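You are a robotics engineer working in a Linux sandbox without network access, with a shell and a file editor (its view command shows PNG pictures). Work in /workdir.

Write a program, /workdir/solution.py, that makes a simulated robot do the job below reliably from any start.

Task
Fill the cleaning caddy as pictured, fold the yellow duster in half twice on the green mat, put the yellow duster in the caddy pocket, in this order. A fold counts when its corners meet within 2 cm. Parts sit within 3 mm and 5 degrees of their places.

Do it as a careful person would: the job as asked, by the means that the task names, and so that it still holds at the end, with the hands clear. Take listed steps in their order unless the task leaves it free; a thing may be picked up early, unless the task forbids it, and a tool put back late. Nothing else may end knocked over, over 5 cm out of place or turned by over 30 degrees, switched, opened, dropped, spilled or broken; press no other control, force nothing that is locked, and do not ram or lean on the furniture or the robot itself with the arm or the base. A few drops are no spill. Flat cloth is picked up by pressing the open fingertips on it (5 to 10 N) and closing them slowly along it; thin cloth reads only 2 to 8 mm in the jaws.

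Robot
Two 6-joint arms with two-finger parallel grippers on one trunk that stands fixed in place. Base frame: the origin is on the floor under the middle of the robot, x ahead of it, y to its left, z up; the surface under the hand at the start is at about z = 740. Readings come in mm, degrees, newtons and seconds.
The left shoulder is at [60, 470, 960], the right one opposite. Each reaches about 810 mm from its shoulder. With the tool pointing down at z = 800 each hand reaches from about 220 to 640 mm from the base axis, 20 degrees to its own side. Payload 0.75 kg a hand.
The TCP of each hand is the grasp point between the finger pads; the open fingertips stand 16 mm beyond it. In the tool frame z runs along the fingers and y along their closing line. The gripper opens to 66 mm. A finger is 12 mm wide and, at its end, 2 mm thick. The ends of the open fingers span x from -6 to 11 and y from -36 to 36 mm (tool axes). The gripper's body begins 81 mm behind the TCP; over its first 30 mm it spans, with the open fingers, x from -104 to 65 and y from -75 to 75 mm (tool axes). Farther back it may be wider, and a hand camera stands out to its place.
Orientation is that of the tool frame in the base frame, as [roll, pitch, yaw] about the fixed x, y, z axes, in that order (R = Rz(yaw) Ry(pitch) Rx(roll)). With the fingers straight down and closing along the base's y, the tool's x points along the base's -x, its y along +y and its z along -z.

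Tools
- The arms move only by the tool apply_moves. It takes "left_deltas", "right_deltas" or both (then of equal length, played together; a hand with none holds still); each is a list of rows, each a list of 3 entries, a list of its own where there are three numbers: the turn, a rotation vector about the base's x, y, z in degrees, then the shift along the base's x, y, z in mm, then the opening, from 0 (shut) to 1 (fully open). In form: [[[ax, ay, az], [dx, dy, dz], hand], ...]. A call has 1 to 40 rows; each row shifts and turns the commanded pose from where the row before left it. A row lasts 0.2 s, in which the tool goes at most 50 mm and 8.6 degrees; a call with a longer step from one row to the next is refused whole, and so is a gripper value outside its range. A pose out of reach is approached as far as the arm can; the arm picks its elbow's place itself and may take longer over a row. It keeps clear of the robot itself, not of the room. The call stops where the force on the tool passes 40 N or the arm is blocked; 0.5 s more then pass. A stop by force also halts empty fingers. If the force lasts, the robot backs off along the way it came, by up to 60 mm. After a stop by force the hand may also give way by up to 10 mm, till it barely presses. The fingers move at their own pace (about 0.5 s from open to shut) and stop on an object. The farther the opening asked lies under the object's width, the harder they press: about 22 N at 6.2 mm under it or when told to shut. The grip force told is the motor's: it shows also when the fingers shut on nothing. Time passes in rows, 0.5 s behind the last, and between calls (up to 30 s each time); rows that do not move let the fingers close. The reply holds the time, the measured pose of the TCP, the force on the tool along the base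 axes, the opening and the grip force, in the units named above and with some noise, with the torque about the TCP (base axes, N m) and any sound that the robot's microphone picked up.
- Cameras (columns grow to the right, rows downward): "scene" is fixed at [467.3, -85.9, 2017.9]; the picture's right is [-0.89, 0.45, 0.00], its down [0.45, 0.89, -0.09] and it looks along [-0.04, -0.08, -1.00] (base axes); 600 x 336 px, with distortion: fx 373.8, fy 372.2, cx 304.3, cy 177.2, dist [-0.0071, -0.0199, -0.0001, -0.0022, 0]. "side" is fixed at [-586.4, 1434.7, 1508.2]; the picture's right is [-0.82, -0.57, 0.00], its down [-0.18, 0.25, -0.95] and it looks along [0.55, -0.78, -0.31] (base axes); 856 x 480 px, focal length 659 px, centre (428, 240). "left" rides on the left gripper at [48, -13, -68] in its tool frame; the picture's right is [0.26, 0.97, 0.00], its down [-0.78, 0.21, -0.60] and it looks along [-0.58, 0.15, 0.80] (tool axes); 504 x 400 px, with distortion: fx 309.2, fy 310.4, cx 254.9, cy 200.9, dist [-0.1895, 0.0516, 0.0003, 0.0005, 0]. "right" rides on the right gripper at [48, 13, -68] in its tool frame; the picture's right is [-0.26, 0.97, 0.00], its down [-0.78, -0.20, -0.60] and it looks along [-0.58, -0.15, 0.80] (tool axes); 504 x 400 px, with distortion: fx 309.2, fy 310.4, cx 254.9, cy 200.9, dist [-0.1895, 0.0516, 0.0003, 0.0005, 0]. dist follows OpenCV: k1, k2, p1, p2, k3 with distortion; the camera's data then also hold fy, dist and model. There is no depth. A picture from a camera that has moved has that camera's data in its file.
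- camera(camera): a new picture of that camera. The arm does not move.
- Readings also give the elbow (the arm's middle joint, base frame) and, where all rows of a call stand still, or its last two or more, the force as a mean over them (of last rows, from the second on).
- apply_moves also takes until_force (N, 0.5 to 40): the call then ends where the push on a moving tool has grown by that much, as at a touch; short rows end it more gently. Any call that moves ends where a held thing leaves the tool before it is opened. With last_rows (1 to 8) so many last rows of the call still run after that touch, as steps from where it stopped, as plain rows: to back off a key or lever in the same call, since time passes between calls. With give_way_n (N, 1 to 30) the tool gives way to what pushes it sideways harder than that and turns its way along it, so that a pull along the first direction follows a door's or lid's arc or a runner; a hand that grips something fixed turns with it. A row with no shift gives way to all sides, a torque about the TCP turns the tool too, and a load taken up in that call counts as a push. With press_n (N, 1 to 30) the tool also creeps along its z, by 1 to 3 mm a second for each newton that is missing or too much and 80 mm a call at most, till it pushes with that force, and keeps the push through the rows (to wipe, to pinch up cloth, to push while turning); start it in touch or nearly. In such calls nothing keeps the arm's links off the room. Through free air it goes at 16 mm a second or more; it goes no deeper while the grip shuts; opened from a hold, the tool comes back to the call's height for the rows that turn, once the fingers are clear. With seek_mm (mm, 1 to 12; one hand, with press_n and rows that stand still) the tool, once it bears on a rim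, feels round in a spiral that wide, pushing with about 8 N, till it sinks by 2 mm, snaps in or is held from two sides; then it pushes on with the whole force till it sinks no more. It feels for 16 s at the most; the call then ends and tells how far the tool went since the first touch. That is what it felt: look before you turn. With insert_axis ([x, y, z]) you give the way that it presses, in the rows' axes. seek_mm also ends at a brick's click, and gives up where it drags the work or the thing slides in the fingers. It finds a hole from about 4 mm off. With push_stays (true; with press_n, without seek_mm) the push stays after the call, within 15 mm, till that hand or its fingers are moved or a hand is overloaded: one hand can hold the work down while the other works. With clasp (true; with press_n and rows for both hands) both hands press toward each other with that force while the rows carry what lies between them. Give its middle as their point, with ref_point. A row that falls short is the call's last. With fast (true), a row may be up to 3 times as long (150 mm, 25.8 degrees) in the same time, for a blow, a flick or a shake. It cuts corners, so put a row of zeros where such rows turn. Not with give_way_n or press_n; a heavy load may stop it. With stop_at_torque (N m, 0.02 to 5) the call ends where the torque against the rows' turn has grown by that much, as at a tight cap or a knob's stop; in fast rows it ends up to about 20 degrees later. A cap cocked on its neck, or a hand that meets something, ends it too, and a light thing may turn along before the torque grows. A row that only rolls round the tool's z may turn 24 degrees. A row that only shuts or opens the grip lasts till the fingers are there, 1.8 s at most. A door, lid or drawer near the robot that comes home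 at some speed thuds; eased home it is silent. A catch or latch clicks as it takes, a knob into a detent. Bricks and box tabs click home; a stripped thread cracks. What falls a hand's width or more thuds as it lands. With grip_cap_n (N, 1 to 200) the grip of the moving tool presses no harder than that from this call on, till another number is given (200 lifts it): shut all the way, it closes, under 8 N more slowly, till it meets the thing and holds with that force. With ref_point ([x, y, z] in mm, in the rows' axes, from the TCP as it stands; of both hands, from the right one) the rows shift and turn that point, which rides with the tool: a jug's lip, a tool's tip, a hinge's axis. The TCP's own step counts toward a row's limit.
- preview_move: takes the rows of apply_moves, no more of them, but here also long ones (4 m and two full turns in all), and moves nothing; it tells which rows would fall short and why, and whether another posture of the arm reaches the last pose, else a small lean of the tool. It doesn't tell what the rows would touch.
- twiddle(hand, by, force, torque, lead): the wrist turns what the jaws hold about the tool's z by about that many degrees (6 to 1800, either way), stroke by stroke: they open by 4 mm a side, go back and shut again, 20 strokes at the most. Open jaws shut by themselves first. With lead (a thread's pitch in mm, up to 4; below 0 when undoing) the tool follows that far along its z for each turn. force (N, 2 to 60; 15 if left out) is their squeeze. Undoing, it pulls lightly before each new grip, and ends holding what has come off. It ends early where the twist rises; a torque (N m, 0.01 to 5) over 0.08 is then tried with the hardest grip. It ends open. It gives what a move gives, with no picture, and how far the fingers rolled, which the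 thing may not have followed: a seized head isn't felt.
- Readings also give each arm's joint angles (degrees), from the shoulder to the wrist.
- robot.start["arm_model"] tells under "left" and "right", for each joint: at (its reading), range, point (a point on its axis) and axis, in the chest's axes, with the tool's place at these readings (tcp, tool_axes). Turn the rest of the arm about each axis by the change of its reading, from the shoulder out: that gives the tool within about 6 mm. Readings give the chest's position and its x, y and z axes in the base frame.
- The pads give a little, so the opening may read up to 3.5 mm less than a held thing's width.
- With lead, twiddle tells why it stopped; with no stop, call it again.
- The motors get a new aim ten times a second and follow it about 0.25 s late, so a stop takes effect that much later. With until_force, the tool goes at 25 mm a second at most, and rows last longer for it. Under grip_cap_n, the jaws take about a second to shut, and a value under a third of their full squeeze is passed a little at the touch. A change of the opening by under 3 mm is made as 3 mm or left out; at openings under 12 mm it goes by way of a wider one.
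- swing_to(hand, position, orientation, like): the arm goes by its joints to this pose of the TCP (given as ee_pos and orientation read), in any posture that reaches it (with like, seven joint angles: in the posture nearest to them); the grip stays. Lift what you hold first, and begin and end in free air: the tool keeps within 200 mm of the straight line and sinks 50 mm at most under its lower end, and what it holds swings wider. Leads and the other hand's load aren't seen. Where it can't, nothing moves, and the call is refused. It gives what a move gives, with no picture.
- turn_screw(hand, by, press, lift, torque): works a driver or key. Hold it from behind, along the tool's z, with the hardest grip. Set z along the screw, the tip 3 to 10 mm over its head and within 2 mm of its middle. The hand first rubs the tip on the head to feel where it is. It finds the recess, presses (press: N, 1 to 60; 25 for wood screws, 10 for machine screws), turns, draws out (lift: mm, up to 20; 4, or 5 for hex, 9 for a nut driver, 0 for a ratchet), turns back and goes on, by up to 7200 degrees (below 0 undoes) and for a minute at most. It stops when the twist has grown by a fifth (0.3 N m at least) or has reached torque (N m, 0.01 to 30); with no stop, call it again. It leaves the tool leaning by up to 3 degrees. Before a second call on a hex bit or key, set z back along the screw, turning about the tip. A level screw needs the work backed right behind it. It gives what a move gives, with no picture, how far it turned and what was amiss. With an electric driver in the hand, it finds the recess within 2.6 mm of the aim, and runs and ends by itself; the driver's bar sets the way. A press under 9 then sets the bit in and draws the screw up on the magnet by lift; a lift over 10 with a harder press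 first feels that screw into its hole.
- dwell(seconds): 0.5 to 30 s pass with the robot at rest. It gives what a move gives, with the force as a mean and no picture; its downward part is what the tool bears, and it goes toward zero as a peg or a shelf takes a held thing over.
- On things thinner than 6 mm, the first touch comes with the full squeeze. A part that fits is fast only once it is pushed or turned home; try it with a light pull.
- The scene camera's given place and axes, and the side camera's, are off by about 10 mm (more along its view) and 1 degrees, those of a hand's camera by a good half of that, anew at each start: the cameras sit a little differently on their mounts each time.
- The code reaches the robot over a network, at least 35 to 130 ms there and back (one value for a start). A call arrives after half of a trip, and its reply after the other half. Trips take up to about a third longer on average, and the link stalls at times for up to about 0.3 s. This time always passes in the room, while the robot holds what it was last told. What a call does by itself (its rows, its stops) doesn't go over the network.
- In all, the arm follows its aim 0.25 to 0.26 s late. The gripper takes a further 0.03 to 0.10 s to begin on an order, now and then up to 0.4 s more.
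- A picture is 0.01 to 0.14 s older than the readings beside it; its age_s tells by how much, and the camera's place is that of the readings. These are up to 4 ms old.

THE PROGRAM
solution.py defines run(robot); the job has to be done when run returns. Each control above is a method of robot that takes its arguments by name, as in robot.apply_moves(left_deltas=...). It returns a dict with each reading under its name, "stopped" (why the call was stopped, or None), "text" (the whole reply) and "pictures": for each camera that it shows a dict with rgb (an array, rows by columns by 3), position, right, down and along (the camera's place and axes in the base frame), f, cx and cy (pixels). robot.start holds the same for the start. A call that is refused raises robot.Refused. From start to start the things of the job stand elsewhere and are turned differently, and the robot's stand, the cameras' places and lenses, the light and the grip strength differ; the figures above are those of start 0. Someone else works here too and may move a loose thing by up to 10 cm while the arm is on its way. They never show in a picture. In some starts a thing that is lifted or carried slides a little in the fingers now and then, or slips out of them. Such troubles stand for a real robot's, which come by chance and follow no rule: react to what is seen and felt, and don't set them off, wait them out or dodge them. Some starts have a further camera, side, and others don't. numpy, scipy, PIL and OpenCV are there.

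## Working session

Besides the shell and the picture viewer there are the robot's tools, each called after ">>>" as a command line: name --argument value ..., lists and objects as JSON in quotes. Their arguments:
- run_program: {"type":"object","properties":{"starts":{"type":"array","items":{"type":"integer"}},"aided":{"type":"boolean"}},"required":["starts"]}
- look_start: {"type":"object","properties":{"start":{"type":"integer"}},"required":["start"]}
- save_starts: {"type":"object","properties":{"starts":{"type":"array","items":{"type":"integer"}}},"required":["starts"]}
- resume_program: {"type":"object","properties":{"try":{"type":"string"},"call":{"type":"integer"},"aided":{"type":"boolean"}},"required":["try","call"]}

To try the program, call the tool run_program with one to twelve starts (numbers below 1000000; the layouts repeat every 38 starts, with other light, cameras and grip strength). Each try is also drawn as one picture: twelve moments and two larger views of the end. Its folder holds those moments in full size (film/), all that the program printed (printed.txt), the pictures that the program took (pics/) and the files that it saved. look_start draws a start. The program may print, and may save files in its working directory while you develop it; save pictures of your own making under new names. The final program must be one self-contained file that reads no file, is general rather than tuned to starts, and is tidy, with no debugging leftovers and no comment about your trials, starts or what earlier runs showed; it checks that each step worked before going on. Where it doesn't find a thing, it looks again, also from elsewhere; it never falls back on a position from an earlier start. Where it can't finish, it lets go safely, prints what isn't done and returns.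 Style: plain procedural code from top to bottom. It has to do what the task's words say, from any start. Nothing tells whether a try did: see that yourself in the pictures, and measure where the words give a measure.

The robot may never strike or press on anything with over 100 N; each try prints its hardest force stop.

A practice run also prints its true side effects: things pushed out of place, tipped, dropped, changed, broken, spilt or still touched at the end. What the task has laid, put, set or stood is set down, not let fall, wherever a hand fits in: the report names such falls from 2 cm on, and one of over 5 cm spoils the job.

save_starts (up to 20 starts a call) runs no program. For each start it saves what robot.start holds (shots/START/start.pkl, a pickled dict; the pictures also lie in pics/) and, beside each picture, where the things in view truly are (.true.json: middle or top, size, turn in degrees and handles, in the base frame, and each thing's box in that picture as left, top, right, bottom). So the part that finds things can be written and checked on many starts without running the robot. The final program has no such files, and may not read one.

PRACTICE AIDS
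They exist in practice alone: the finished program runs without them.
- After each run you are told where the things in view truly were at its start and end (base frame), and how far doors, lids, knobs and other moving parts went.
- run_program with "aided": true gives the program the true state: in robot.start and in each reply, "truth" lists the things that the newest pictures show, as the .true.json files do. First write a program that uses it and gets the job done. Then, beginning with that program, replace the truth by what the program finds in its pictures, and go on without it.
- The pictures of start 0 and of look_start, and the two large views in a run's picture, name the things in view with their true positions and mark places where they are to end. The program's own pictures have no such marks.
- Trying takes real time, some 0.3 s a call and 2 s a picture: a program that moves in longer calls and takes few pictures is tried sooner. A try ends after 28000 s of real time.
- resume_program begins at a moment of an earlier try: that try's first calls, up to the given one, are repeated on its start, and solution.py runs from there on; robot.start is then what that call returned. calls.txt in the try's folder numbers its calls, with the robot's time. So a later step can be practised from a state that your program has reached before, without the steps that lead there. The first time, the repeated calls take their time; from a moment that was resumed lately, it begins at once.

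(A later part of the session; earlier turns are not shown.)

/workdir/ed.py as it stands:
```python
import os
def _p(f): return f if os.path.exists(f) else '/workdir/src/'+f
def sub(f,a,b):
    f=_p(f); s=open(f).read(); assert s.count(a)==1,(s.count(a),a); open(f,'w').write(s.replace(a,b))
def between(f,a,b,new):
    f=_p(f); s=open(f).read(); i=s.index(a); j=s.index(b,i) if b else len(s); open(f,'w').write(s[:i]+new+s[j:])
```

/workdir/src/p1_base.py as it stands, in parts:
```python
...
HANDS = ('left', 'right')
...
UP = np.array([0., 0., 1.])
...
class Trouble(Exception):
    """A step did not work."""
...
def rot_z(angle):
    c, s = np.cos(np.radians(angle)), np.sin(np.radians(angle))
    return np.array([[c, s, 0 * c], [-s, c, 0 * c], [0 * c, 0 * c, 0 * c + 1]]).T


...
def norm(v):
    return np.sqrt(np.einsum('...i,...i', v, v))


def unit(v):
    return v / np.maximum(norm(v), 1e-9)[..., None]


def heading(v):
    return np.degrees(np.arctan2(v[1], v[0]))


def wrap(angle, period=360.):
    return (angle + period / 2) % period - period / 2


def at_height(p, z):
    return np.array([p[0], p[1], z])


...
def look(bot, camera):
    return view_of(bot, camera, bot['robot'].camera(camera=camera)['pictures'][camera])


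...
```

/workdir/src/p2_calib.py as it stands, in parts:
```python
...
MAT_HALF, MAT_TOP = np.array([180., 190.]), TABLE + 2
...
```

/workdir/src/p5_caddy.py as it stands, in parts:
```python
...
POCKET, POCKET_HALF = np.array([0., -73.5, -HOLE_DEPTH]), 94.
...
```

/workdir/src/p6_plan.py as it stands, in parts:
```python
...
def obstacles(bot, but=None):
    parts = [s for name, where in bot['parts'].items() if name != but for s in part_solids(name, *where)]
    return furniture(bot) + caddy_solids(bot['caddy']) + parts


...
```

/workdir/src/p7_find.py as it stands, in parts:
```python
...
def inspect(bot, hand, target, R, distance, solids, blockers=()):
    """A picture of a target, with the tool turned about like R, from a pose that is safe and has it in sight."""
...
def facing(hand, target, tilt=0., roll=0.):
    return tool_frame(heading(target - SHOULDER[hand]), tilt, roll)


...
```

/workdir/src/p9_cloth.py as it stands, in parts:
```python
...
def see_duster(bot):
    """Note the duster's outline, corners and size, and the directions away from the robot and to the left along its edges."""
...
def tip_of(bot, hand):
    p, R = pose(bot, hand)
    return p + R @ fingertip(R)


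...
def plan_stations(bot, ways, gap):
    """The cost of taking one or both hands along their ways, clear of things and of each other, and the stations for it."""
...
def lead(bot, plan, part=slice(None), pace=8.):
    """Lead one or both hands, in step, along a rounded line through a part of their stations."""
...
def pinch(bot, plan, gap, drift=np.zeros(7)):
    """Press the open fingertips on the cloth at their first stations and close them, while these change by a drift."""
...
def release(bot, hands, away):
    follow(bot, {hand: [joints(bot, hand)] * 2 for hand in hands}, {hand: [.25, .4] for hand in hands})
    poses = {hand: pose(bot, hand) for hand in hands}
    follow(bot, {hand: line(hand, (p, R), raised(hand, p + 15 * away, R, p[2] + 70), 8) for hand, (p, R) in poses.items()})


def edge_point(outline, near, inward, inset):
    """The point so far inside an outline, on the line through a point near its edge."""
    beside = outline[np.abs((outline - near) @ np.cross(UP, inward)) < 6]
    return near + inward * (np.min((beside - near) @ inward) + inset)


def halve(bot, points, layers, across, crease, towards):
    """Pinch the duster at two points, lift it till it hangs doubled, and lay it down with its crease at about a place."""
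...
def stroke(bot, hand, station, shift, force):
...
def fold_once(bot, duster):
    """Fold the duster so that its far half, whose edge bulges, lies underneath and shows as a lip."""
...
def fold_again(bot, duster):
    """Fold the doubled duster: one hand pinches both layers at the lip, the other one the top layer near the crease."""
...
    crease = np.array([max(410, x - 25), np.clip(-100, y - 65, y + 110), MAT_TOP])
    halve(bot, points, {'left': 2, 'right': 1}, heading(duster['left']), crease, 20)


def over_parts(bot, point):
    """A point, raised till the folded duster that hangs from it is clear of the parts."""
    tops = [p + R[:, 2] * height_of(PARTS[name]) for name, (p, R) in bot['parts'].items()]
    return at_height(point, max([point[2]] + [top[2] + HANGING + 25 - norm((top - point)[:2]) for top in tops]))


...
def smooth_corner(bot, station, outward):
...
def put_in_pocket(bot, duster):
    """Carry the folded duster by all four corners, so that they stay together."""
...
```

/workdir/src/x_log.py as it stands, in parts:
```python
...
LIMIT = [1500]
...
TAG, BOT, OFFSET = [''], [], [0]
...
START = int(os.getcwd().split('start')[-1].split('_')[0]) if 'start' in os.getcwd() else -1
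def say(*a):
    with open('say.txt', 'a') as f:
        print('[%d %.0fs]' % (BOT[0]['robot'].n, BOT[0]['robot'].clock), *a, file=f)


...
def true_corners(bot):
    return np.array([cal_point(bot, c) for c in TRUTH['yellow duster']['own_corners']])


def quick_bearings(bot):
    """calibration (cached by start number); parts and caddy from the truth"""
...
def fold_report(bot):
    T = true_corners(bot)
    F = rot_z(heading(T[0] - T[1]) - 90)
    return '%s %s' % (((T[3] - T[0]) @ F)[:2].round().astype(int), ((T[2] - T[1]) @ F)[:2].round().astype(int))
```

```bash
cd /workdir && ls && wc -l src/*.py && cat src/p9_cloth.py
```

```text
__pycache__
an2.py
b1.py
b2.py
b3.py
b4.py
build.sh
cad.py
cadgeo.pkl
dev.py
e1.py
e10.py
e11.py
e12.py
e13.py
e14.py
e15.py
e16.py
e17.py
e18.py
e19.py
e2.py
e20.py
e21.py
e22.py
e23.py
e24.py
e25.py
e3.py
e4.py
e5.py
e6.py
e7.py
e8.py
e9.py
ed.py
errfit.py
head.py
kin.py
mkhold.py
mont.py
pics
plot.py
poses0.pkl
poses41.pkl
poses49.pkl
poses66.pkl
poses97.pkl
runs
sheet.py
shots
solution.py
src
src_bak_ctx6
src_bak_ctx7
src_bak_ctx8
start0
t1.py
t_31.py
t_b.py
t_bias.py
t_bl.py
t_bx.py
t_c.py
t_cad.py
t_cad2.py
t_cal.py
t_cal2.py
t_ck.py
t_cl.py
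t_col.py
t_col2.py
t_ctl.py
t_d.py
t_dr.py
t_drift.py
t_dry.py
t_e.py
t_el.py
t_ev.py
t_f.py
t_far.py
t_fs.py
t_g.py
t_hand.py
t_hold.py
t_hv.py
t_in.py
t_k.py
t_l.sh
t_lead.py
t_leaf.py
t_ls.py
t_m.py
t_model.py
t_off.py
t_part.py
t_pk.py
t_pl2.py
t_pl3.py
t_plan.py
t_prof.py
t_prof2.py
t_prof3.py
t_q.py
t_r.py
t_r1s.py
t_r2.py
t_r2s.py
t_r3.py
t_r3s.py
t_reach.py
t_rl.py
t_s.py
t_sd.py
t_sp.py
t_tip.py
t_top.py
t_tr.py
t_two.py
t_two2.py
t_u.py
t_v.py
t_x.py
t_z.py
v
vis.py
x_cloth.py
   350 src/p1_base.py
   131 src/p2_calib.py
   138 src/p3_room.py
   269 src/p4_parts.py
    81 src/p5_caddy.py
   123 src/p6_plan.py
   184 src/p7_find.py
   364 src/p8_handle.py
   355 src/p9_cloth.py
   146 src/x_log.py
  2141 total


# ---------------------------------------------------------------- handling the duster

JOINT_GIVE = np.array([.45, .28, .2, .2, .1, .2])  # degrees for each N m
PRESS, PINCH_GAP = 6.5, 41.
DUSTER_HALF = 141.
CORNER_BITE, HANGING = 46., 154.  # how far from its open corner the folded duster is held, and how far it then hangs down


def cloth_in_view(bot):
    """A level grid of points over the table, and at which of them the scene camera sees the duster's yellow."""
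    grid, view = ground((150, -750), (900, 400), 1., MAT_TOP + 3), look(bot, 'scene')
    rgb = sample(view['rgb'], project(view, grid))
    red, blue = ratios(rgb)
    yellow = (red > .97) & (blue < .47) & (rgb[..., 0] > 60)
    yellow &= rgb[..., 0] - rgb[..., 2] > .42 * np.percentile(np.r_[rgb[yellow, 0], 0], 70)
    mask = cv2.morphologyEx(np.uint8(yellow), cv2.MORPH_OPEN, np.ones((3, 3)))
    return grid, cv2.morphologyEx(mask, cv2.MORPH_CLOSE, np.ones((15, 15)))


def corners_of(outline):
    """The near left, near right, far right and far left corners of an outline."""
    angle = wrap(cv2.minAreaRect(np.float32(outline[:, :2]))[2], 90)
    reaches = [outline @ rot_z(angle + diagonal)[:, 0] for diagonal in (135, 225, 315, 45)]
    return np.array([outline[reach > reach.max() - 1.5].mean(0) for reach in reaches])


def see_duster(bot):
    """Note the duster's outline, corners and size, and the directions away from the robot and to the left along its edges."""
    park(bot, HANDS, obstacles(bot))
    grid, mask = cloth_in_view(bot)
    contour = max(cv2.findContours(mask, cv2.RETR_EXTERNAL, cv2.CHAIN_APPROX_NONE)[0], key=cv2.contourArea, default=[])
    if len(contour) < 200:
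        raise Trouble('the duster cannot be found')
    outline = grid[contour[:, 0, 1], contour[:, 0, 0]]
    corners = corners_of(outline)
    left = unit(corners[0] - corners[1] + corners[3] - corners[2])
    bot['duster'] = {'mask': mask, 'outline': outline, 'corners': corners, 'left': left, 'away': np.cross(left, UP),
                     'sides': norm(corners - np.roll(corners, 1, 0)), 'area': cv2.contourArea(contour)}
    say('seen', bot['duster']['sides'].round().astype(int), '%.3f' % (bot['duster']['area'] / 282 ** 2))  # DEV
    return bot['duster']


def fingertip(R):
    """The middle between the fingertips' lowest points, in the tool frame."""
    return np.multiply.outer(2.5 + 6 * np.clip(-4 * R[..., 2, 0], -1, 1), [1, 0, 0]) + [0, 0, 16]


def tip_of(bot, hand):
    p, R = pose(bot, hand)
    return p + R @ fingertip(R)


def pose_at(station):
    """The tool's pose at a station: the fingertips' point, the heading along which they close, the lean that way, tilt and roll."""
    towards, lean, tilt, roll = station.T[3:]
    R = rot_z(towards) @ rot_y(lean) @ tool_frame(-90, tilt, roll)
    return station[..., :3] - np.einsum('...ij,...j', R, fingertip(R)), R


def courses(hand, ways):
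    """Costs and stations, cheapest first, of taking a hand through these (point, heading, lean, leeway) with one tilt and roll."""
    holds = np.array([(tilt, roll) for roll in (0, 180) for tilt in range(-54, 55, 3)])
    total, stations, rolls = np.abs(holds[:, 0]) / 10, [], []
    for point, towards, lean, leeway in ways:
        changes = np.arange(-leeway, leeway + 1, 5)
        options = np.array([[(*point, towards, lean + change, *hold) for change in changes] for hold in holds])
        q = inverse(hand, *pose_at(options.reshape(-1, 7))).reshape(len(holds), -1, 6)
        room = np.minimum(q - JOINT_LOW, JOINT_HIGH - q).min(-1)
        costs = np.abs(changes) / 15 + 20 / np.maximum(room, 1) + (q[..., 5] / 120) ** 2 + (q[..., 3] / 70) ** 2
        costs[room < 3] = np.inf
        best = np.arange(len(holds)), costs.argmin(1)
        total += costs[best] / len(ways)
        stations.append(options[best])
        rolls.append(q[best][:, 5])
    total[np.abs(np.diff(rolls, axis=0)).max(0) > 150] = np.inf
    return [(total[i], np.array(stations)[:, i]) for i in np.argsort(total) if total[i] < np.inf]


def room_between(left, right):
    """How far apart the two hands stay at their stations."""
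    left, right = ([p + np.concatenate([finger_points(40), BODY[hand]]) @ R.T for p, R in zip(*pose_at(stations))]
                   for hand, stations in zip(HANDS, (left, right)))
    return min(cKDTree(a).query(b)[0].min() for a, b in zip(left, right))


def plan_stations(bot, ways, gap):
    """The cost of taking one or both hands along their ways, clear of things and of each other, and the stations for it."""
    solids, options = obstacles(bot), {hand: courses(hand, ways[hand]) for hand in ways}

    @cache
    def tightness(hand, i):
        poses = enumerate(zip(*pose_at(options[hand][i][1])))
        free = min(clearance(hand, p + 12 * UP, R, 15 if k else gap, solids) for k, (p, R) in poses)
        return 10 / free if free > 3 else np.inf

    best = (np.inf, None)
    for choice in sorted(product(*(range(len(found)) for found in options.values())),
                         key=lambda choice: sum(options[hand][i][0] for hand, i in zip(ways, choice))):
        total = sum(options[hand][i][0] for hand, i in zip(ways, choice))
        if total >= best[0]:
            break
        plan = {hand: options[hand][i][1] for hand, i in zip(ways, choice)}
        total += sum(tightness(hand, i) for hand, i in zip(ways, choice))
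        if len(plan) == 2 and total < best[0]:
            room = room_between(plan['left'], plan['right'])
            total += max(0, 60 - room) / 15 if room > 20 else np.inf
        if total < best[0]:
            best = (total, plan)
    return best


def lead(bot, plan, part=slice(None), pace=8.):
    """Lead one or both hands, in step, along a rounded line through a part of their stations."""
    stations = np.stack([plan[hand][part] for hand in plan], 1)
    for _ in range(3):
        cuts = np.stack([.75 * stations[:-1] + .25 * stations[1:], .25 * stations[:-1] + .75 * stations[1:]], 1)
        stations = np.concatenate([stations[:1], *cuts, stations[-1:]])
    lengths = np.r_[0, np.cumsum(norm(np.diff(stations[..., :4], axis=0)).max(1))]
    along = np.r_[steps(int(lengths[-1] / pace) + 1), 1, 1] * lengths[-1]
    follow(bot, {hand: inverse(hand, *pose_at(np.array([np.interp(along, lengths, column) for column in stations[:, i].T]).T))
                 for i, hand in enumerate(plan)})


def pressing_aim(bot, hand, p, R, force):
    """The command with which a hand at this pose bears straight down with a force."""
    q = reading_for(hand, p, R, bot[hand]['errors'])
    heights = [compose(forward(hand, q + step), (fingertip(R), R))[0][2] for step in np.vstack([np.eye(6), np.zeros(6)]) / 100]
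    torques = force * np.degrees(heights[6] - np.array(heights[:6])) / 10
    leads = friction_leads(q)
    return q + np.where(np.arange(6) == 1, leads[1], leads.mean(0)) + JOINT_GIVE * torques


def pinch(bot, plan, gap, drift=np.zeros(7)):
    """Press the open fingertips on the cloth at their first stations and close them, while these change by a drift."""
    tools = {hand: pose_at(plan[hand][0]) for hand in plan}
    for hand, (p, R) in tools.items():
        travel(bot, hand, raised(hand, p, R, p[2] + 40), obstacles(bot), gap=gap)
    follow(bot, {hand: line(hand, pose(bot, hand), (p + 5 * UP, R), 8) for hand, (p, R) in tools.items()})
    for hand, (p, R) in tools.items():
        settle(bot, hand, p + 5 * UP, R, 1.5)
    stray = np.sum(cloth_in_view(bot)[1] > cv2.dilate(bot['duster']['mask'], np.ones((13, 13))))
    say('stray', stray)  # DEV
    if stray > 500:
        raise Trouble('the duster is not where it was')
    openings = np.r_[[gap] * 6, np.linspace(gap, 14, 8)[1:], [0] * 4]
    forces = PRESS * np.r_[0, .3, .6, [1] * 12, .4, 0]
    for _ in range(4):
        aims = {hand: [pressing_aim(bot, hand, *pose_at(plan[hand][0] + drift * (1 - opening / gap)), force)
                       for opening, force in zip(openings, forces)] for hand in plan}
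        try:
            play(bot, aims, {hand: openings / FULL_OPENING for hand in plan})
            break
        except Trouble as trouble:
            say('pinch stopped', trouble)  # DEV
            if 'left the tool' not in str(trouble):
                raise
        openings = np.minimum(openings, min(bot[hand]['gap'] for hand in plan))
    say('gaps', *[bot[h]['gap'] for h in plan])  # DEV
    for hand in plan:
        plan[hand][0] += drift


def check_pinch(bot, hand, layers):
    """A pleat of each layer adds to the opening."""
    if not .2 + 1.1 * layers < bot[hand]['gap'] < 12:
        raise Trouble(f'the {hand} hand has not got hold of the duster')


def draping(end, towards, lean):
    """The ways of a hand that trails hanging cloth along a heading and lays it down, till it is over a point."""
    return [(end - rot_z(towards)[:, 0] * back + up * UP, towards, 15 + (lean - 15) * share, 30)
            for back, up, share in ((196, 142, 0), (176, 120, 0), (112, 104, 0), (52, 60, .6), (12, 14, 1), (0, 11, 1))]


def release(bot, hands, away):
    follow(bot, {hand: [joints(bot, hand)] * 2 for hand in hands}, {hand: [.25, .4] for hand in hands})
    poses = {hand: pose(bot, hand) for hand in hands}
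    follow(bot, {hand: line(hand, (p, R), raised(hand, p + 15 * away, R, p[2] + 70), 8) for hand, (p, R) in poses.items()})


def edge_point(outline, near, inward, inset):
    """The point so far inside an outline, on the line through a point near its edge."""
    beside = outline[np.abs((outline - near) @ np.cross(UP, inward)) < 6]
    return near + inward * (np.min((beside - near) @ inward) + inset)


def halve(bot, points, layers, across, crease, towards):
    """Pinch the duster at two points, lift it till it hangs doubled, and lay it down with its crease at about a place."""
    middle = (points['left'] + points['right']) / 2
    for shift, swing in ((0, 0), (-20, 0), (20, 15), (-20, -15)):
        ways = {hand: [(p, across, 0, 0), (p + 125 * UP, across, 0, 30)] + draping(
            crease + [shift, 0, 0] + rot_z(towards + swing - across) @ at_height(p - middle, 0), towards + swing, 25)
            for hand, p in points.items()}
        cost, plan = plan_stations(bot, ways, PINCH_GAP)
        if plan:
            break
    else:
        raise Trouble('the duster lies out of the reach of both hands')
    say('plan %.1f' % cost, *[plan[h][-1, 4:] for h in HANDS])  # DEV
    pinch(bot, plan, PINCH_GAP)
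    for hand in HANDS:
        check_pinch(bot, hand, layers[hand])
    lead(bot, plan, slice(3), 9)
    lead(bot, plan, slice(2, None), 7)
    release(bot, HANDS, rot_z(towards)[:, 0])
    return plan


def stroke(bot, hand, station, shift, force):
    """Press the closed fingertips on the cloth at a station, slide them by a shift and lift them."""
    p, R = pose_at(station)
    follow(bot, {hand: line(hand, pose(bot, hand), (p + 30 * UP, R), 12) + line(hand, (p + 30 * UP, R), (p + 5 * UP, R), 6)}, {hand: [0]})
    settle(bot, hand, p + 5 * UP, R, 1.5)
    start = tip_of(bot, hand)  # DEV
    shares, forces = np.r_[0, 0, 0, steps(6), 1, 1, 1], force * np.r_[0, .5, [1] * 8, .4, 0]
    play(bot, {hand: [pressing_aim(bot, hand, p + shift * share, R, push) for share, push in zip(shares, forces)]})
    say('stroke', tip_of(bot, hand) - start, bot[hand]['force'])  # DEV
    p, R = pose(bot, hand)
    move(bot, hand, *raised(hand, p, R, p[2] + 60), 8)


def fold_once(bot, duster):
    """Fold the duster so that its far half, whose edge bulges, lies underneath and shows as a lip."""
    middle, (x, y, _) = at_height(duster['corners'].mean(0), CLOTH_TOP), bot['mat']
    points = {hand: middle - SENSE[hand] * duster['left'] * (DUSTER_HALF - 9) for hand in HANDS}
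    crease = np.array([max(430, x - 40), max(-125, np.clip(-80, y - 45, y + 29)), MAT_TOP])
    station = halve(bot, points, {'left': 1, 'right': 1}, heading(duster['away']), crease, -5)['left'][-1]
    say('R1', fold_report(bot))  # DEV
    frame = rot_z(station[3])
    if CFG['drag']:
        stroke(bot, 'left', np.r_[at_height(station[:3] + frame @ [-50, -8, 0], MAT_TOP + 3), station[3], 0, station[5:]], frame[:, 0] * CFG['drag'], CFG['push'])
        say('R1', fold_report(bot))  # DEV


def fold_again(bot, duster):
    """Fold the doubled duster: one hand pinches both layers at the lip, the other one the top layer near the crease."""
    lip, (x, y, _) = edge_point(duster['outline'], duster['corners'][:2].mean(0), duster['away'], CFG['lip']), bot['mat']
    points = {'left': at_height(lip, MAT_TOP + 2), 'right': at_height(edge_point(duster['outline'], lip, -duster['away'], CFG['inset']), MAT_TOP + 4)}
    crease = np.array([max(410, x - 25), np.clip(-100, y - 65, y + 110), MAT_TOP])
    halve(bot, points, {'left': 2, 'right': 1}, heading(duster['left']), crease, 20)


def over_parts(bot, point):
    """A point, raised till the folded duster that hangs from it is clear of the parts."""
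    tops = [p + R[:, 2] * height_of(PARTS[name]) for name, (p, R) in bot['parts'].items()]
    return at_height(point, max([point[2]] + [top[2] + HANGING + 25 - norm((top - point)[:2]) for top in tops]))


def plan_pocketing(bot, held, outward, gap):
    """Stations for pinching the folded duster's open corner, carrying it hanging and laying it along a diagonal of the pocket."""
    pocket, across, best = bot['caddy'][0] + bot['caddy'][1] @ POCKET, heading(outward), (np.inf, None)
    lifted = held - outward * 90 + (HANGING + 20) * UP
    lifting = [(held + outward * gap / 2, across, CFG['lean'], 0), (held - outward * 25 + 70 * UP, across, 0, 30), (lifted, across, 0, 30)]
    for askew in (0, -12, 12):
        for diagonal, side in product((45, 135, 225, 315), (1,)):
            towards = heading(bot['caddy'][1][:, 0]) + diagonal + askew
            swing, along = wrap(towards + 90 * (1 - side) - across), rot_z(towards)[:, 0]
            laying = [(pocket + along * ahead + up * UP, across + swing, side * lean, 35) for ahead, up, lean in
                      ((-102, 209, 0), (-100, 174, 0), (-93, 142, 10), (-40, 120, 15), (23, 65, .8 * CFG['end']), (50 - CFG['h'] / 3, 7 + CFG['h'], CFG['end']), (60 - CFG['h'] / 3, CFG['h'], CFG['end']))]
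            carrying = [(over_parts(bot, lifted + (laying[0][0] - lifted) * share), across + swing * share, 0, 35)
                        for share in (.2, .4, .6, .8)]
            cost, plan = plan_stations(bot, {'right': lifting + carrying + laying}, gap)
            best = min(best, (cost + abs(swing) / 90 + 2 * (side < 0), plan), key=lambda option: option[0])
        if best[1]:
            return best[1]
    raise Trouble('the pocket is out of reach')


def lay_back(bot, plan, outward):
    """Undo the first lift of the folded duster's corner."""
    lead(bot, {'right': plan['right'][1::-1] + np.r_[6 * UP, 0, 0, 0, 0]})
    drop_corner(bot, outward)


def drop_corner(bot, outward):
    """Open the right hand so that its outer finger leaves the pleated corner room to unfold."""
    p, R = pose(bot, 'right')
    aside = p + outward * CFG['shift'] + CFG['rise'] * UP
    follow(bot, {'right': [inverse('right', p + (aside - p) * share, R) for share in (.6, 1, 1)]}, {'right': [CFG['open'] / FULL_OPENING]})
    move(bot, 'right', *raised('right', aside, R, aside[2] + 70), 8)


def smooth_corner(bot, station, outward):
    """Sweep the closed fingertips out over the corner that was held, to lay its pleat flat."""
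    floor = (bot['caddy'][0] + bot['caddy'][1] @ POCKET)[2]
    ways = [np.r_[at_height(station[:3] + outward * ahead, floor + up), station[3:]]
            for ahead, up in ((-15, 70), (-15, 25), (-12, CFG['sweep']), (20, CFG['sweep']), (50, CFG['sweep']), (54, 20), (54, 80))]
    set_grip(bot, 'right', 0)
    move(bot, 'right', *pose_at(ways[0]), 12)
    lead(bot, {'right': np.array(ways)}, pace=6)


def put_in_pocket(bot, duster):
    """Carry the folded duster by all four corners, so that they stay together."""
    outward = unit(duster['left'] - duster['away'])
    reach = duster['outline'] @ outward
    apex = duster['outline'][reach > reach.max() - 12].mean(0) + CFG['lat'] * np.cross(UP, outward)
    held, gap = at_height(apex + outward * (reach.max() - apex @ outward - CFG['bite']), MAT_TOP + 3), CFG['bite'] + 10
    plan = plan_pocketing(bot, held, outward, gap)
    say('plan3', plan['right'][-1, 3:].round())  # DEV
    pinch(bot, plan, gap, np.r_[-outward * gap / 2, 0, CFG['drift'], 0, 0])
    check_pinch(bot, 'right', 2)
    lead(bot, plan, slice(2))
    view = look(bot, 'right')
    under = at_height(held, MAT_TOP) + ground((-25, -12), (1, 13), 4., 0) @ rot_z(heading(outward)).T
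    left_behind = is_duster(sample(view['rgb'], project(view, under))).mean()
    say('under %.2f' % left_behind, (true_corners(bot)[:, 2] - 742).round())  # DEV
    if left_behind > .5:
        lay_back(bot, plan, outward)
        raise Trouble("the duster's lowest layer was not caught")
    lead(bot, plan, slice(1, 8), 10)
    lead(bot, plan, slice(7, None), 7)
    drop_corner(bot, unit(at_height(plan['right'][-1] - plan['right'][-2], 0)))
    say('R3', corner_report(bot))  # DEV
    if CFG['sweep']:
        smooth_corner(bot, plan['right'][-1], unit(at_height(plan['right'][-1] - plan['right'][-2], 0)))


def is_in_pocket(bot, duster):
    p, R = bot['caddy']
    say('margins', (POCKET_HALF + ((duster['outline'] - p) @ R - POCKET)[:, :2].min(0)).round(), (POCKET_HALF - ((duster['outline'] - p) @ R - POCKET)[:, :2].max(0)).round())  # DEV
    return np.abs((duster['outline'] - p) @ R - POCKET)[:, :2].max() < POCKET_HALF + 6


def free_hands(bot):
    """After a mishap: lower what the hands hold of the duster, let go and lift them."""
    low = [hand for hand in HANDS if norm(pose(bot, hand)[0] - parking_pose(hand)[0]) > 50]
    if low:
        release(bot, low, np.zeros(3))


def tidy_duster(bot):
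    """Fold the duster and put it away, each time going by how large it looks; tells whether that worked."""
    mishap = False
    for _ in range(CFG.get('tries', 9)):
        try:
            if mishap:
                free_hands(bot)
            duster, mishap = see_duster(bot), False
            say('R', corner_report(bot))  # DEV
            layers = 4 * DUSTER_HALF ** 2 / duster['area']
            if layers > 2.7 and is_in_pocket(bot, duster):
                return True
            TAG[0] = 'yellow duster %d' % (1 if layers < 1.4 else 2 if layers < 2.7 else 3)  # DEV
            (fold_once if layers < 1.4 else fold_again if layers < 2.7 else put_in_pocket)(bot, duster)
        except Trouble as trouble:
            print(f'{trouble}; trying again')
            say('TROUBLE', trouble)  # DEV
            mishap = True
    return False


CFG = {'bite': 41, 'lean': 5, 'drift': 7, 'h': 42, 'end': 25, 'shift': 25, 'rise': 0, 'open': 66, 'lat': -4, 'inset': 30, 'lip': 5, 'drag': 0, 'push': 3, 'sweep': 0}
```

```bash
cd /workdir && cat e22.py && cat e24.py && cat e20.py && cat build.sh && cat src/x_log.py
```

```text
STARTS = [1, 4, 19, 20, 22, 7, 9, 13, 15, 16, 0, 2]
VARIANTS = [dict(bite=46, out=10, start=-118), dict(bite=46, out=10, start=-150), dict(bite=58, out=8, start=-150), dict(bite=36, out=10, start=-150)]


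def plan_closed(bot, held, outward, gap, pocket, headings, V):
    across, best = heading(outward), (np.inf, None)
    L = 196 - V['bite']
    lifted = held - outward * 90 + (L + 25) * UP
    lifting = [(held + outward * gap / 2, across, 5, 0), (held - outward * 25 + 70 * UP, across, 0, 30), (lifted, across, 0, 30)]
    end = 110 - V['bite']
    for askew in (0, -12, 12):
        for towards in headings:
            towards = towards + askew
            swing, along = wrap(towards - across), rot_z(towards)[:, 0]
            s = V['start']
            laying = [(pocket + along * ahead + up * UP, across + swing, lean, 35) for ahead, up, lean in
                      ((s - 2, L + 50, 0), (s, L + 5, 0), (s + 22, L - 18, 10), (end - .75 * L, .75 * L, 15), (end - .35 * L, .43 * L, 20), (end - 12, 16, 25), (end, 12, 25))]
            carrying = [(over_parts(bot, lifted + (laying[0][0] - lifted) * share), across + swing * share, 0, 35)
                        for share in (.2, .4, .6, .8)]
            cost, plan = plan_stations(bot, {'right': lifting + carrying + laying}, gap)
            best = min(best, (cost + abs(swing) / 90, plan), key=lambda option: option[0])
        if best[1]:
            return best[1]
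    raise Trouble('the pocket is out of reach')


def by_closed(bot, duster, real, V):
    outward = -unit(duster['left'] - duster['away'])
    reach = duster['outline'] @ outward
    apex = duster['outline'][reach > reach.max() - 12].mean(0)
    held, gap = at_height(apex + outward * (reach.max() - apex @ outward - V['bite']), MAT_TOP + 3), V['bite'] + V['out']
    if real:
        target, headings = bot['caddy'][0] + bot['caddy'][1] @ POCKET, heading(bot['caddy'][1][:, 0]) + np.array([45, 135, 225, 315])
    else:
        target, headings = at_height(duster['corners'].mean(0), MAT_TOP) - 12 * outward, [-25]
    plan = plan_closed(bot, held, outward, gap, target, headings, V)
    say('plan3', plan['right'][-1, 3:].round())
    pinch(bot, plan, gap, np.r_[-outward * gap / 2, 0, 0, 0, 0])
    lead(bot, plan, slice(8), 10)
    T = true_corners(bot)
    say('hang', ((T[[0, 3, 2, 1]] - tip_of(bot, 'right')) @ rot_z(plan['right'][7, 3])).round().astype(int).tolist())
    look(bot, 'right')
    lead(bot, plan, slice(7, None), 7)
    release(bot, ['right'], rot_z(plan['right'][-1, 3])[:, 0])
    inspect(bot, 'right', target, facing('right', target), 230, obstacles(bot))
    say('at', ((true_corners(bot).mean(0) - target) @ rot_z(plan['right'][-1, 3])).round())


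def experiment(bot):
    k = STARTS.index(START)
    LIMIT[0] = 600
    V = VARIANTS[k % 4]
    say('cfg', *V.values())
    quick_bearings(bot)
    TAG[0] = 'yellow duster 1'
    fold_once(bot, see_duster(bot))
    TAG[0] = 'yellow duster 2'
    fold_again(bot, see_duster(bot))
    TAG[0] = 'yellow duster 3'
    for real in (0, 0, 1):
        duster = see_duster(bot)
        say('R', corner_report(bot))
        by_closed(bot, duster, real, V)
    say('R', corner_report(bot))
STARTS = [0, 1, 7, 19, 22, 16, 9, 8, 20, 39, 4, 2]
VARIANTS = [dict(drag=10, push=3, lip=7), dict(drag=10, push=5, lip=7), dict(drag=14, push=3, lip=8), dict(drag=0)]


def experiment(bot):
    k = STARTS.index(START)
    LIMIT[0] = 300
    CFG.update(VARIANTS[k % 4], tries=3, sweep=(5, 8, 11)[k % 3])
    say('cfg', CFG['drag'], CFG['push'], CFG['sweep'])
    quick_bearings(bot)
    tidy_duster(bot)
    is_in_pocket(bot, see_duster(bot))
    say('R', corner_report(bot))
STARTS = [1, 4, 7, 8, 9, 12, 13, 14, 15, 19, 20, 22]
RELEASES = [dict(h=9, end=25, shift=25, rise=8, open=50), dict(h=25, end=25, shift=25, rise=0, open=62),
            dict(h=9, end=0, shift=25, rise=5, open=50), dict(h=42, end=25, shift=25, rise=0, open=66)]


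def experiment(bot):
    k = STARTS.index(START)
    CFG.update(RELEASES[k % 4], lean=(4, 5, 6)[k % 3])
    say('cfg', *CFG.values())
    get_bearings(bot)
    for name in PARTS:
        if not stow(bot, name):
            print('FAILED', name)
            empty_hands(bot)
    print('duster', tidy_duster(bot), 'calls', bot['robot'].n)
#!/bin/bash
# build.sh eN.py : experiment build;  build.sh : final build
cd /workdir
if [ -n "$1" ]; then cat src/p*.py src/x_log.py "$@" > solution.py; else cat src/p*.py > solution.py; fi
python3 -m py_compile solution.py && wc -l solution.py


# ---- development harness (not part of the final program)
import pickle, traceback, time
LOG = []
TRUTH = {}
LIMIT = [1500]
np.set_printoptions(precision=1, suppress=True, linewidth=200)


class Spy:
    def __init__(self, robot):
        self.robot, self.start, self.Refused, self.clock, self.n = robot, robot.start, robot.Refused, 0, 0
        TRUTH.update({t['name']: t for t in robot.start.get('truth', [])})

    def __getattr__(self, name):
        def call(**kw):
            if self.clock > LIMIT[0]:
                raise SystemError('time cap')
            r = getattr(self.robot, name)(**kw)
            self.n += 1
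            for t in r.get('truth', []):
                o = TRUTH.get(t['name'])
                if o and 'centre' in t and t['name'] in (*PARTS, 'cleaning caddy', 'yellow duster') and BOT and t['name'] not in TAG[0]:
                    if norm(np.subtract(t['centre'], o['centre'])) > 4:
                        say('!! MOVED', t['name'], o['centre'], t['centre'], t.get('tilt'), 'during', name, TAG[0])
            TRUTH.update({t['name']: t for t in r.get('truth', [])})
            self.clock = r.get('clock', self.clock)
            e = dict(call=name, n=self.n, kw=kw, reply={k: v for k, v in r.items() if k != 'text'}, clock=self.clock, tag=TAG[0])
            if BOT:
                e['bot'] = {h: {k: np.copy(v) for k, v in BOT[0][h].items() if k in ('aim', 'errors', 'gap', 'lead')} for h in HANDS}
                e['mat'] = BOT[0].get('mat')
                e['state'] = pickle.dumps({k: v for k, v in BOT[0].items() if k not in ('robot', 'ground')})
            LOG.append(e)
            return r
        return call


TAG, BOT, OFFSET = [''], [], [0]
import os
START = int(os.getcwd().split('start')[-1].split('_')[0]) if 'start' in os.getcwd() else -1


def say(*a):
    with open('say.txt', 'a') as f:
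        print('[%d %.0fs]' % (BOT[0]['robot'].n, BOT[0]['robot'].clock), *a, file=f)


def run(robot):
    bot = wake(Spy(robot))
    BOT.append(bot)
    try:
        experiment(bot)
    except Exception:
        say(traceback.format_exc())
        print(traceback.format_exc()[-100:])
    finally:
        pickle.dump({k: v for k, v in bot.items() if k != 'robot'}, open('bot.pkl', 'wb'))
        pickle.dump(LOG, open('log.pkl', 'wb'))


def truth_off(bot, name, p):
    if name not in TRUTH or 'green mat' not in TRUTH:
        return ''
    c = at_height(bot['mat'], 0) + rot_z(bot['mat'][2]) @ (np.array(TRUTH[name]['centre'], float) - at_height(TRUTH['green mat']['top'], 0))
    return 'TRUTH %s tilt %s' % (np.round((p - c)[:2], 1), TRUTH[name].get('tilt'))


def truth_of(name):
    t = TRUTH.get(name)
    return t and (t['centre'], t.get('tilt'), 'caddy', TRUTH['cleaning caddy']['centre'])


def load_state(bot, run, call):
    entry = [e for e in pickle.load(open(f'/workdir/runs/{run}/log.pkl', 'rb')) if e['n'] == call][0]
    old = pickle.load(open(f'/workdir/runs/{run}/bot.pkl', 'rb'))
    bot.update(pickle.loads(entry['state']))
    if 'ground' in old:
        bot['ground'] = old['ground']
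    note_readings(bot, bot['robot'].start)
    bot['robot'].n = call


def cal_point(bot, c):
    return at_height(bot['mat'], 0) + rot_z(bot['mat'][2]) @ (np.array(c, float) - at_height(TRUTH['green mat']['top'], 0))


def true_corners(bot):
    return np.array([cal_point(bot, c) for c in TRUTH['yellow duster']['own_corners']])


def quick_bearings(bot):
    """calibration (cached by start number); parts and caddy from the truth"""
    import glob
    bot.update({'leaflet': behind_mat(np.array([400., 0, 0])), 'parts': {}, 'filled': [], 'last seen': {}})
    park(bot, HANDS, unexplored(bot))
    scene = look(bot, 'scene')
    old = [pickle.load(open(f, 'rb')) for f in sorted(glob.glob(f'/workdir/runs/*_start{START}/bot.pkl')) if f.split('/')[3] >= '015']
    old = [o for o in old if 'ground' in o]
    if old:
        for k in ('mat', 'gains', 'scene', 'leaflet', 'ground'):
            bot[k] = old[0][k]
        for h in HANDS:
            bot[h]['errors'] = old[0][h]['errors']
    else:
        bot['mat'] = find_mat([scene])
        bot['leaflet'], views = behind_mat(bot['mat']), []
        TAG[0] = 'mat'
        for hand in HANDS:
            target = at_height(bot['mat'], MAT_TOP) + [-30, -SENSE[hand] * 50, 0]
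            for p, R in most_varied(hand, viewpoints(hand, target, (300, 460), unexplored(bot), .75), 10):
                views.append(look_from(bot, hand, p, R, unexplored(bot)))
            park(bot, [hand], unexplored(bot))
        balance_colours(bot, views + [scene])
        calibrate(bot, views, bot['mat'])
        align_scene_camera(bot, scene)
        find_ground(bot, scene)
        bot['leaflet'] = fit_leaflet(views + [scene], fit_leaflet([scene], behind_mat(bot['mat'])))
    k = TRUTH['cleaning caddy']
    bot['caddy'] = (cal_point(bot, k['centre']) + [0, 0, 13], rot_z(k['yaw'] + bot['mat'][2]))
    bot['parts'] = {n: (at_height(cal_point(bot, TRUTH[n]['centre']), TRUTH[n]['foot_top_z'][0]), rot_z(TRUTH[n]['yaw'] * ('size' in PARTS[n])))
                    for n in PARTS if n in TRUTH}


def tell(bot, what):
    C = true_corners(bot)
    f = lambda a: '(' + ' '.join('%.0f' % x for x in a) + ')'
    say(what, *[f(c) for c in C], 'top %.0f open %.2f' % (TRUTH['yellow duster']['top_z'], TRUTH['yellow duster']['lies_open']),
        *[h[0] + f(tip_of(bot, h)) + ' g%.1f F%.0f' % (bot[h]['gap'], bot[h]['force'][2]) for h in HANDS if tip_of(bot, h)[2] < 950])


def corner_report(bot):
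    if 'yellow duster' not in TRUTH or 'green mat' not in TRUTH:
        return ''
    T = true_corners(bot)
    out = unit(at_height(T.mean(0) - cal_point(bot, TRUTH['yellow duster']['centre']), 0))
    D = (T[[0, 3, 2, 1]] - T[1]) @ rot_z(heading(out))
    worst = max(norm(a - b) for a in T for b in T)
    pairs = 'pairs %.0f %.0f' % (norm(T[0] - T[3]), norm(T[1] - T[2]))
    return pairs if worst > 200 else '%s %s z%.0f max %.0f' % (D[:3, 0].round().astype(int), D[:3, 1].round().astype(int), T[:, 2].max(), worst)


def fold_report(bot):
    T = true_corners(bot)
    F = rot_z(heading(T[0] - T[1]) - 90)
    return '%s %s' % (((T[3] - T[0]) @ F)[:2].round().astype(int), ((T[2] - T[1]) @ F)[:2].round().astype(int))
```

```bash
cd /workdir && cp -r src src_bak_ctx9 && python3 - <<'E'
from ed import *
f='src/p9_cloth.py'
s=open(f).read()
a=s.index('def stroke('); b=s.index('def fold_once(')
s=s[:a]+s[b:]
a=s.index('def smooth_corner('); b=s.index('def put_in_pocket(')
s=s[:a]+s[b:]
s=s.replace("""    station = halve(bot, points, {'left': 1, 'right': 1}, heading(duster['away']), crease, -5)['left'][-1]
    say('R1', fold_report(bot))  # DEV
    frame = rot_z(station[3])
    if CFG['drag']:
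        stroke(bot, 'left', np.r_[at_height(station[:3] + frame @ [-50, -8, 0], MAT_TOP + 3), station[3], 0, station[5:]], frame[:, 0] * CFG['drag'], CFG['push'])
        say('R1', fold_report(bot))  # DEV
""","""    halve(bot, points, {'left': 1, 'right': 1}, heading(duster['away']), crease, -5)
    say('R1', fold_report(bot))  # DEV
""")
s=s.replace("""    if CFG['sweep']:
        smooth_corner(bot, plan['right'][-1], unit(at_height(plan['right'][-1] - plan['right'][-2], 0)))
""","")
s=s.replace("""    release(bot, HANDS, rot_z(towards)[:, 0])
    return plan
""","""    release(bot, HANDS, rot_z(towards)[:, 0])
""")
s=s.replace(", 'drag': 0, 'push': 3, 'sweep': 0}","}")
open(f,'w').write(s)
E
cat > e26.py <<'E'
STARTS = [1, 4, 19, 20, 22, 7, 9, 13, 15, 16, 0, 2]
VARIANTS = [dict(bite=16, out=12, mode=1), dict(bite=26, out=12, mode=1), dict(bite=38, out=10, mode=1), dict(bite=20, out=20, mode=0)]


def plan_edge(bot, held, outward, gap, pocket, headings, V):
    across, best = heading(outward), (np.inf, None)
    L = 141 - V['bite'] / 2
    lifted = held - outward * 60 + (L + 35) * UP
    lifting = [(held + outward * gap / 2, across, 0, 0), (held - outward * 15 + 60 * UP, across, 0, 30), (lifted, across, 0, 30)]
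    end = 72 - V['bite'] / 2
    for askew in (0, -8, 8):
        for towards in headings:
            towards = towards + askew
            swing, along = wrap(towards - across), rot_z(towards)[:, 0]
            laying = [(pocket + along * (end - back) + up * UP, across + swing, lean, 35) for back, up, lean in
                      ((L + 22, L + 60, 10), (L + 22, L + 12, 15), (L + 12, L - 12, 15), (.8 * L, .76 * L, 15), (.37 * L, .43 * L, 20), (12, 16, 25), (0, 13, 25))]
            carrying = [(over_parts(bot, lifted + (laying[0][0] - lifted) * share), across + swing * share, 0, 35)
                        for share in (.2, .4, .6, .8)]
            cost, plan = plan_stations(bot, {'right': lifting + carrying + laying}, gap)
            best = min(best, (cost + abs(swing) / 90, plan), key=lambda option: option[0])
        if best[1]:
            return best[1]
    raise Trouble('the pocket is out of reach')


def edge_report(bot, outward):
    T = true_corners(bot)
    D = (T[[0, 3, 2]] - T[1]) @ rot_z(heading(outward))
    return '%s %s z%.0f max %.0f' % (D[:, 0].round().astype(int), D[:, 1].round().astype(int), T[:, 2].max(), max(norm(a - b) for a in T for b in T))


def by_edge(bot, duster, real, V):
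    outward = duster['away']
    say('E', edge_report(bot, outward))
    held, gap = at_height(edge_point(duster['outline'], duster['corners'][2:].mean(0), -outward, V['bite']), MAT_TOP + 3), V['bite'] + V['out']
    if real:
        target, headings = bot['caddy'][0] + bot['caddy'][1] @ POCKET, heading(bot['caddy'][1][:, 0]) + np.array([0, 90, 180, 270])
    else:
        target, headings = at_height(duster['corners'].mean(0), MAT_TOP), [15]
    plan = plan_edge(bot, held, outward, gap, target, headings, V)
    say('plan3', plan['right'][-1, 3:].round())
    pinch(bot, plan, gap, np.r_[-outward * gap / 2 * V['mode'], 0, 0, 0, 0])
    lead(bot, plan, slice(8), 10)
    T = true_corners(bot)
    say('hang', ((T[[0, 3, 2, 1]] - tip_of(bot, 'right')) @ rot_z(plan['right'][7, 3])).round().astype(int).tolist(), bot['right']['gap'])
    look(bot, 'scene')
    lead(bot, plan, slice(7, None), 7)
    release(bot, ['right'], rot_z(plan['right'][-1, 3])[:, 0])
    inspect(bot, 'right', target, facing('right', target), 230, obstacles(bot))
    say('E', edge_report(bot, rot_z(plan['right'][-1, 3])[:, 0]))
    say('at', ((true_corners(bot).mean(0) - target) @ rot_z(plan['right'][-1, 3])).round())


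def experiment(bot):
    k = STARTS.index(START)
    LIMIT[0] = 600
    V = VARIANTS[k % 4]
    say('cfg', *V.values())
    quick_bearings(bot)
    TAG[0] = 'yellow duster 1'
    fold_once(bot, see_duster(bot))
    TAG[0] = 'yellow duster 2'
    fold_again(bot, see_duster(bot))
    TAG[0] = 'yellow duster 3'
    for real in (0, 1):
        duster = see_duster(bot)
        by_edge(bot, duster, real, V)
E
./build.sh e26.py; cat t_l.sh; cat t_m.py
```

```text
2178 solution.py
#!/bin/bash
# t_l.sh RUN : one line per start
for d in $(ls -d runs/$1_* | sort -t t -k3 -n); do echo "${d#*start}: $(grep -h "cfg\|\] R \[\|\] R[0-9]\|TROUBLE\|stroke\|Error\|gaps" $d/say.txt | cut -d' ' -f3- | uniq | tr -s ' ' | tr '\n' ';')"; done
"""t_m.py out cols scale run:n1,n2.. : montage of logged pictures (n<0 counts from the end; 'a' all after tag)"""
from dev import *
out,cols,scale=sys.argv[1],int(sys.argv[2]),float(sys.argv[3]); ims=[];lab=[]
for a in sys.argv[4:]:
    run,ns=a.split(':'); L=[e for e in pickle.load(open(f'runs/{run}/log.pkl','rb')) if e['call']=='camera']
    if ns[0].isalpha(): E=[e for e in L if e['tag'].startswith(ns) and e['kw']['camera']!='scene']
    else: E=[L[int(n)] if int(n)<0 else [e for e in L if e['n']==int(n)][0] for n in ns.split(',')]
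    for e in E:
        c=e['kw']['camera']; ims.append(e['reply']['pictures'][c]['rgb'][...,::-1].copy()); lab.append(f"{run[4:]} {e['n']} {c}")
mont(ims,cols,out,scale,lab)
```

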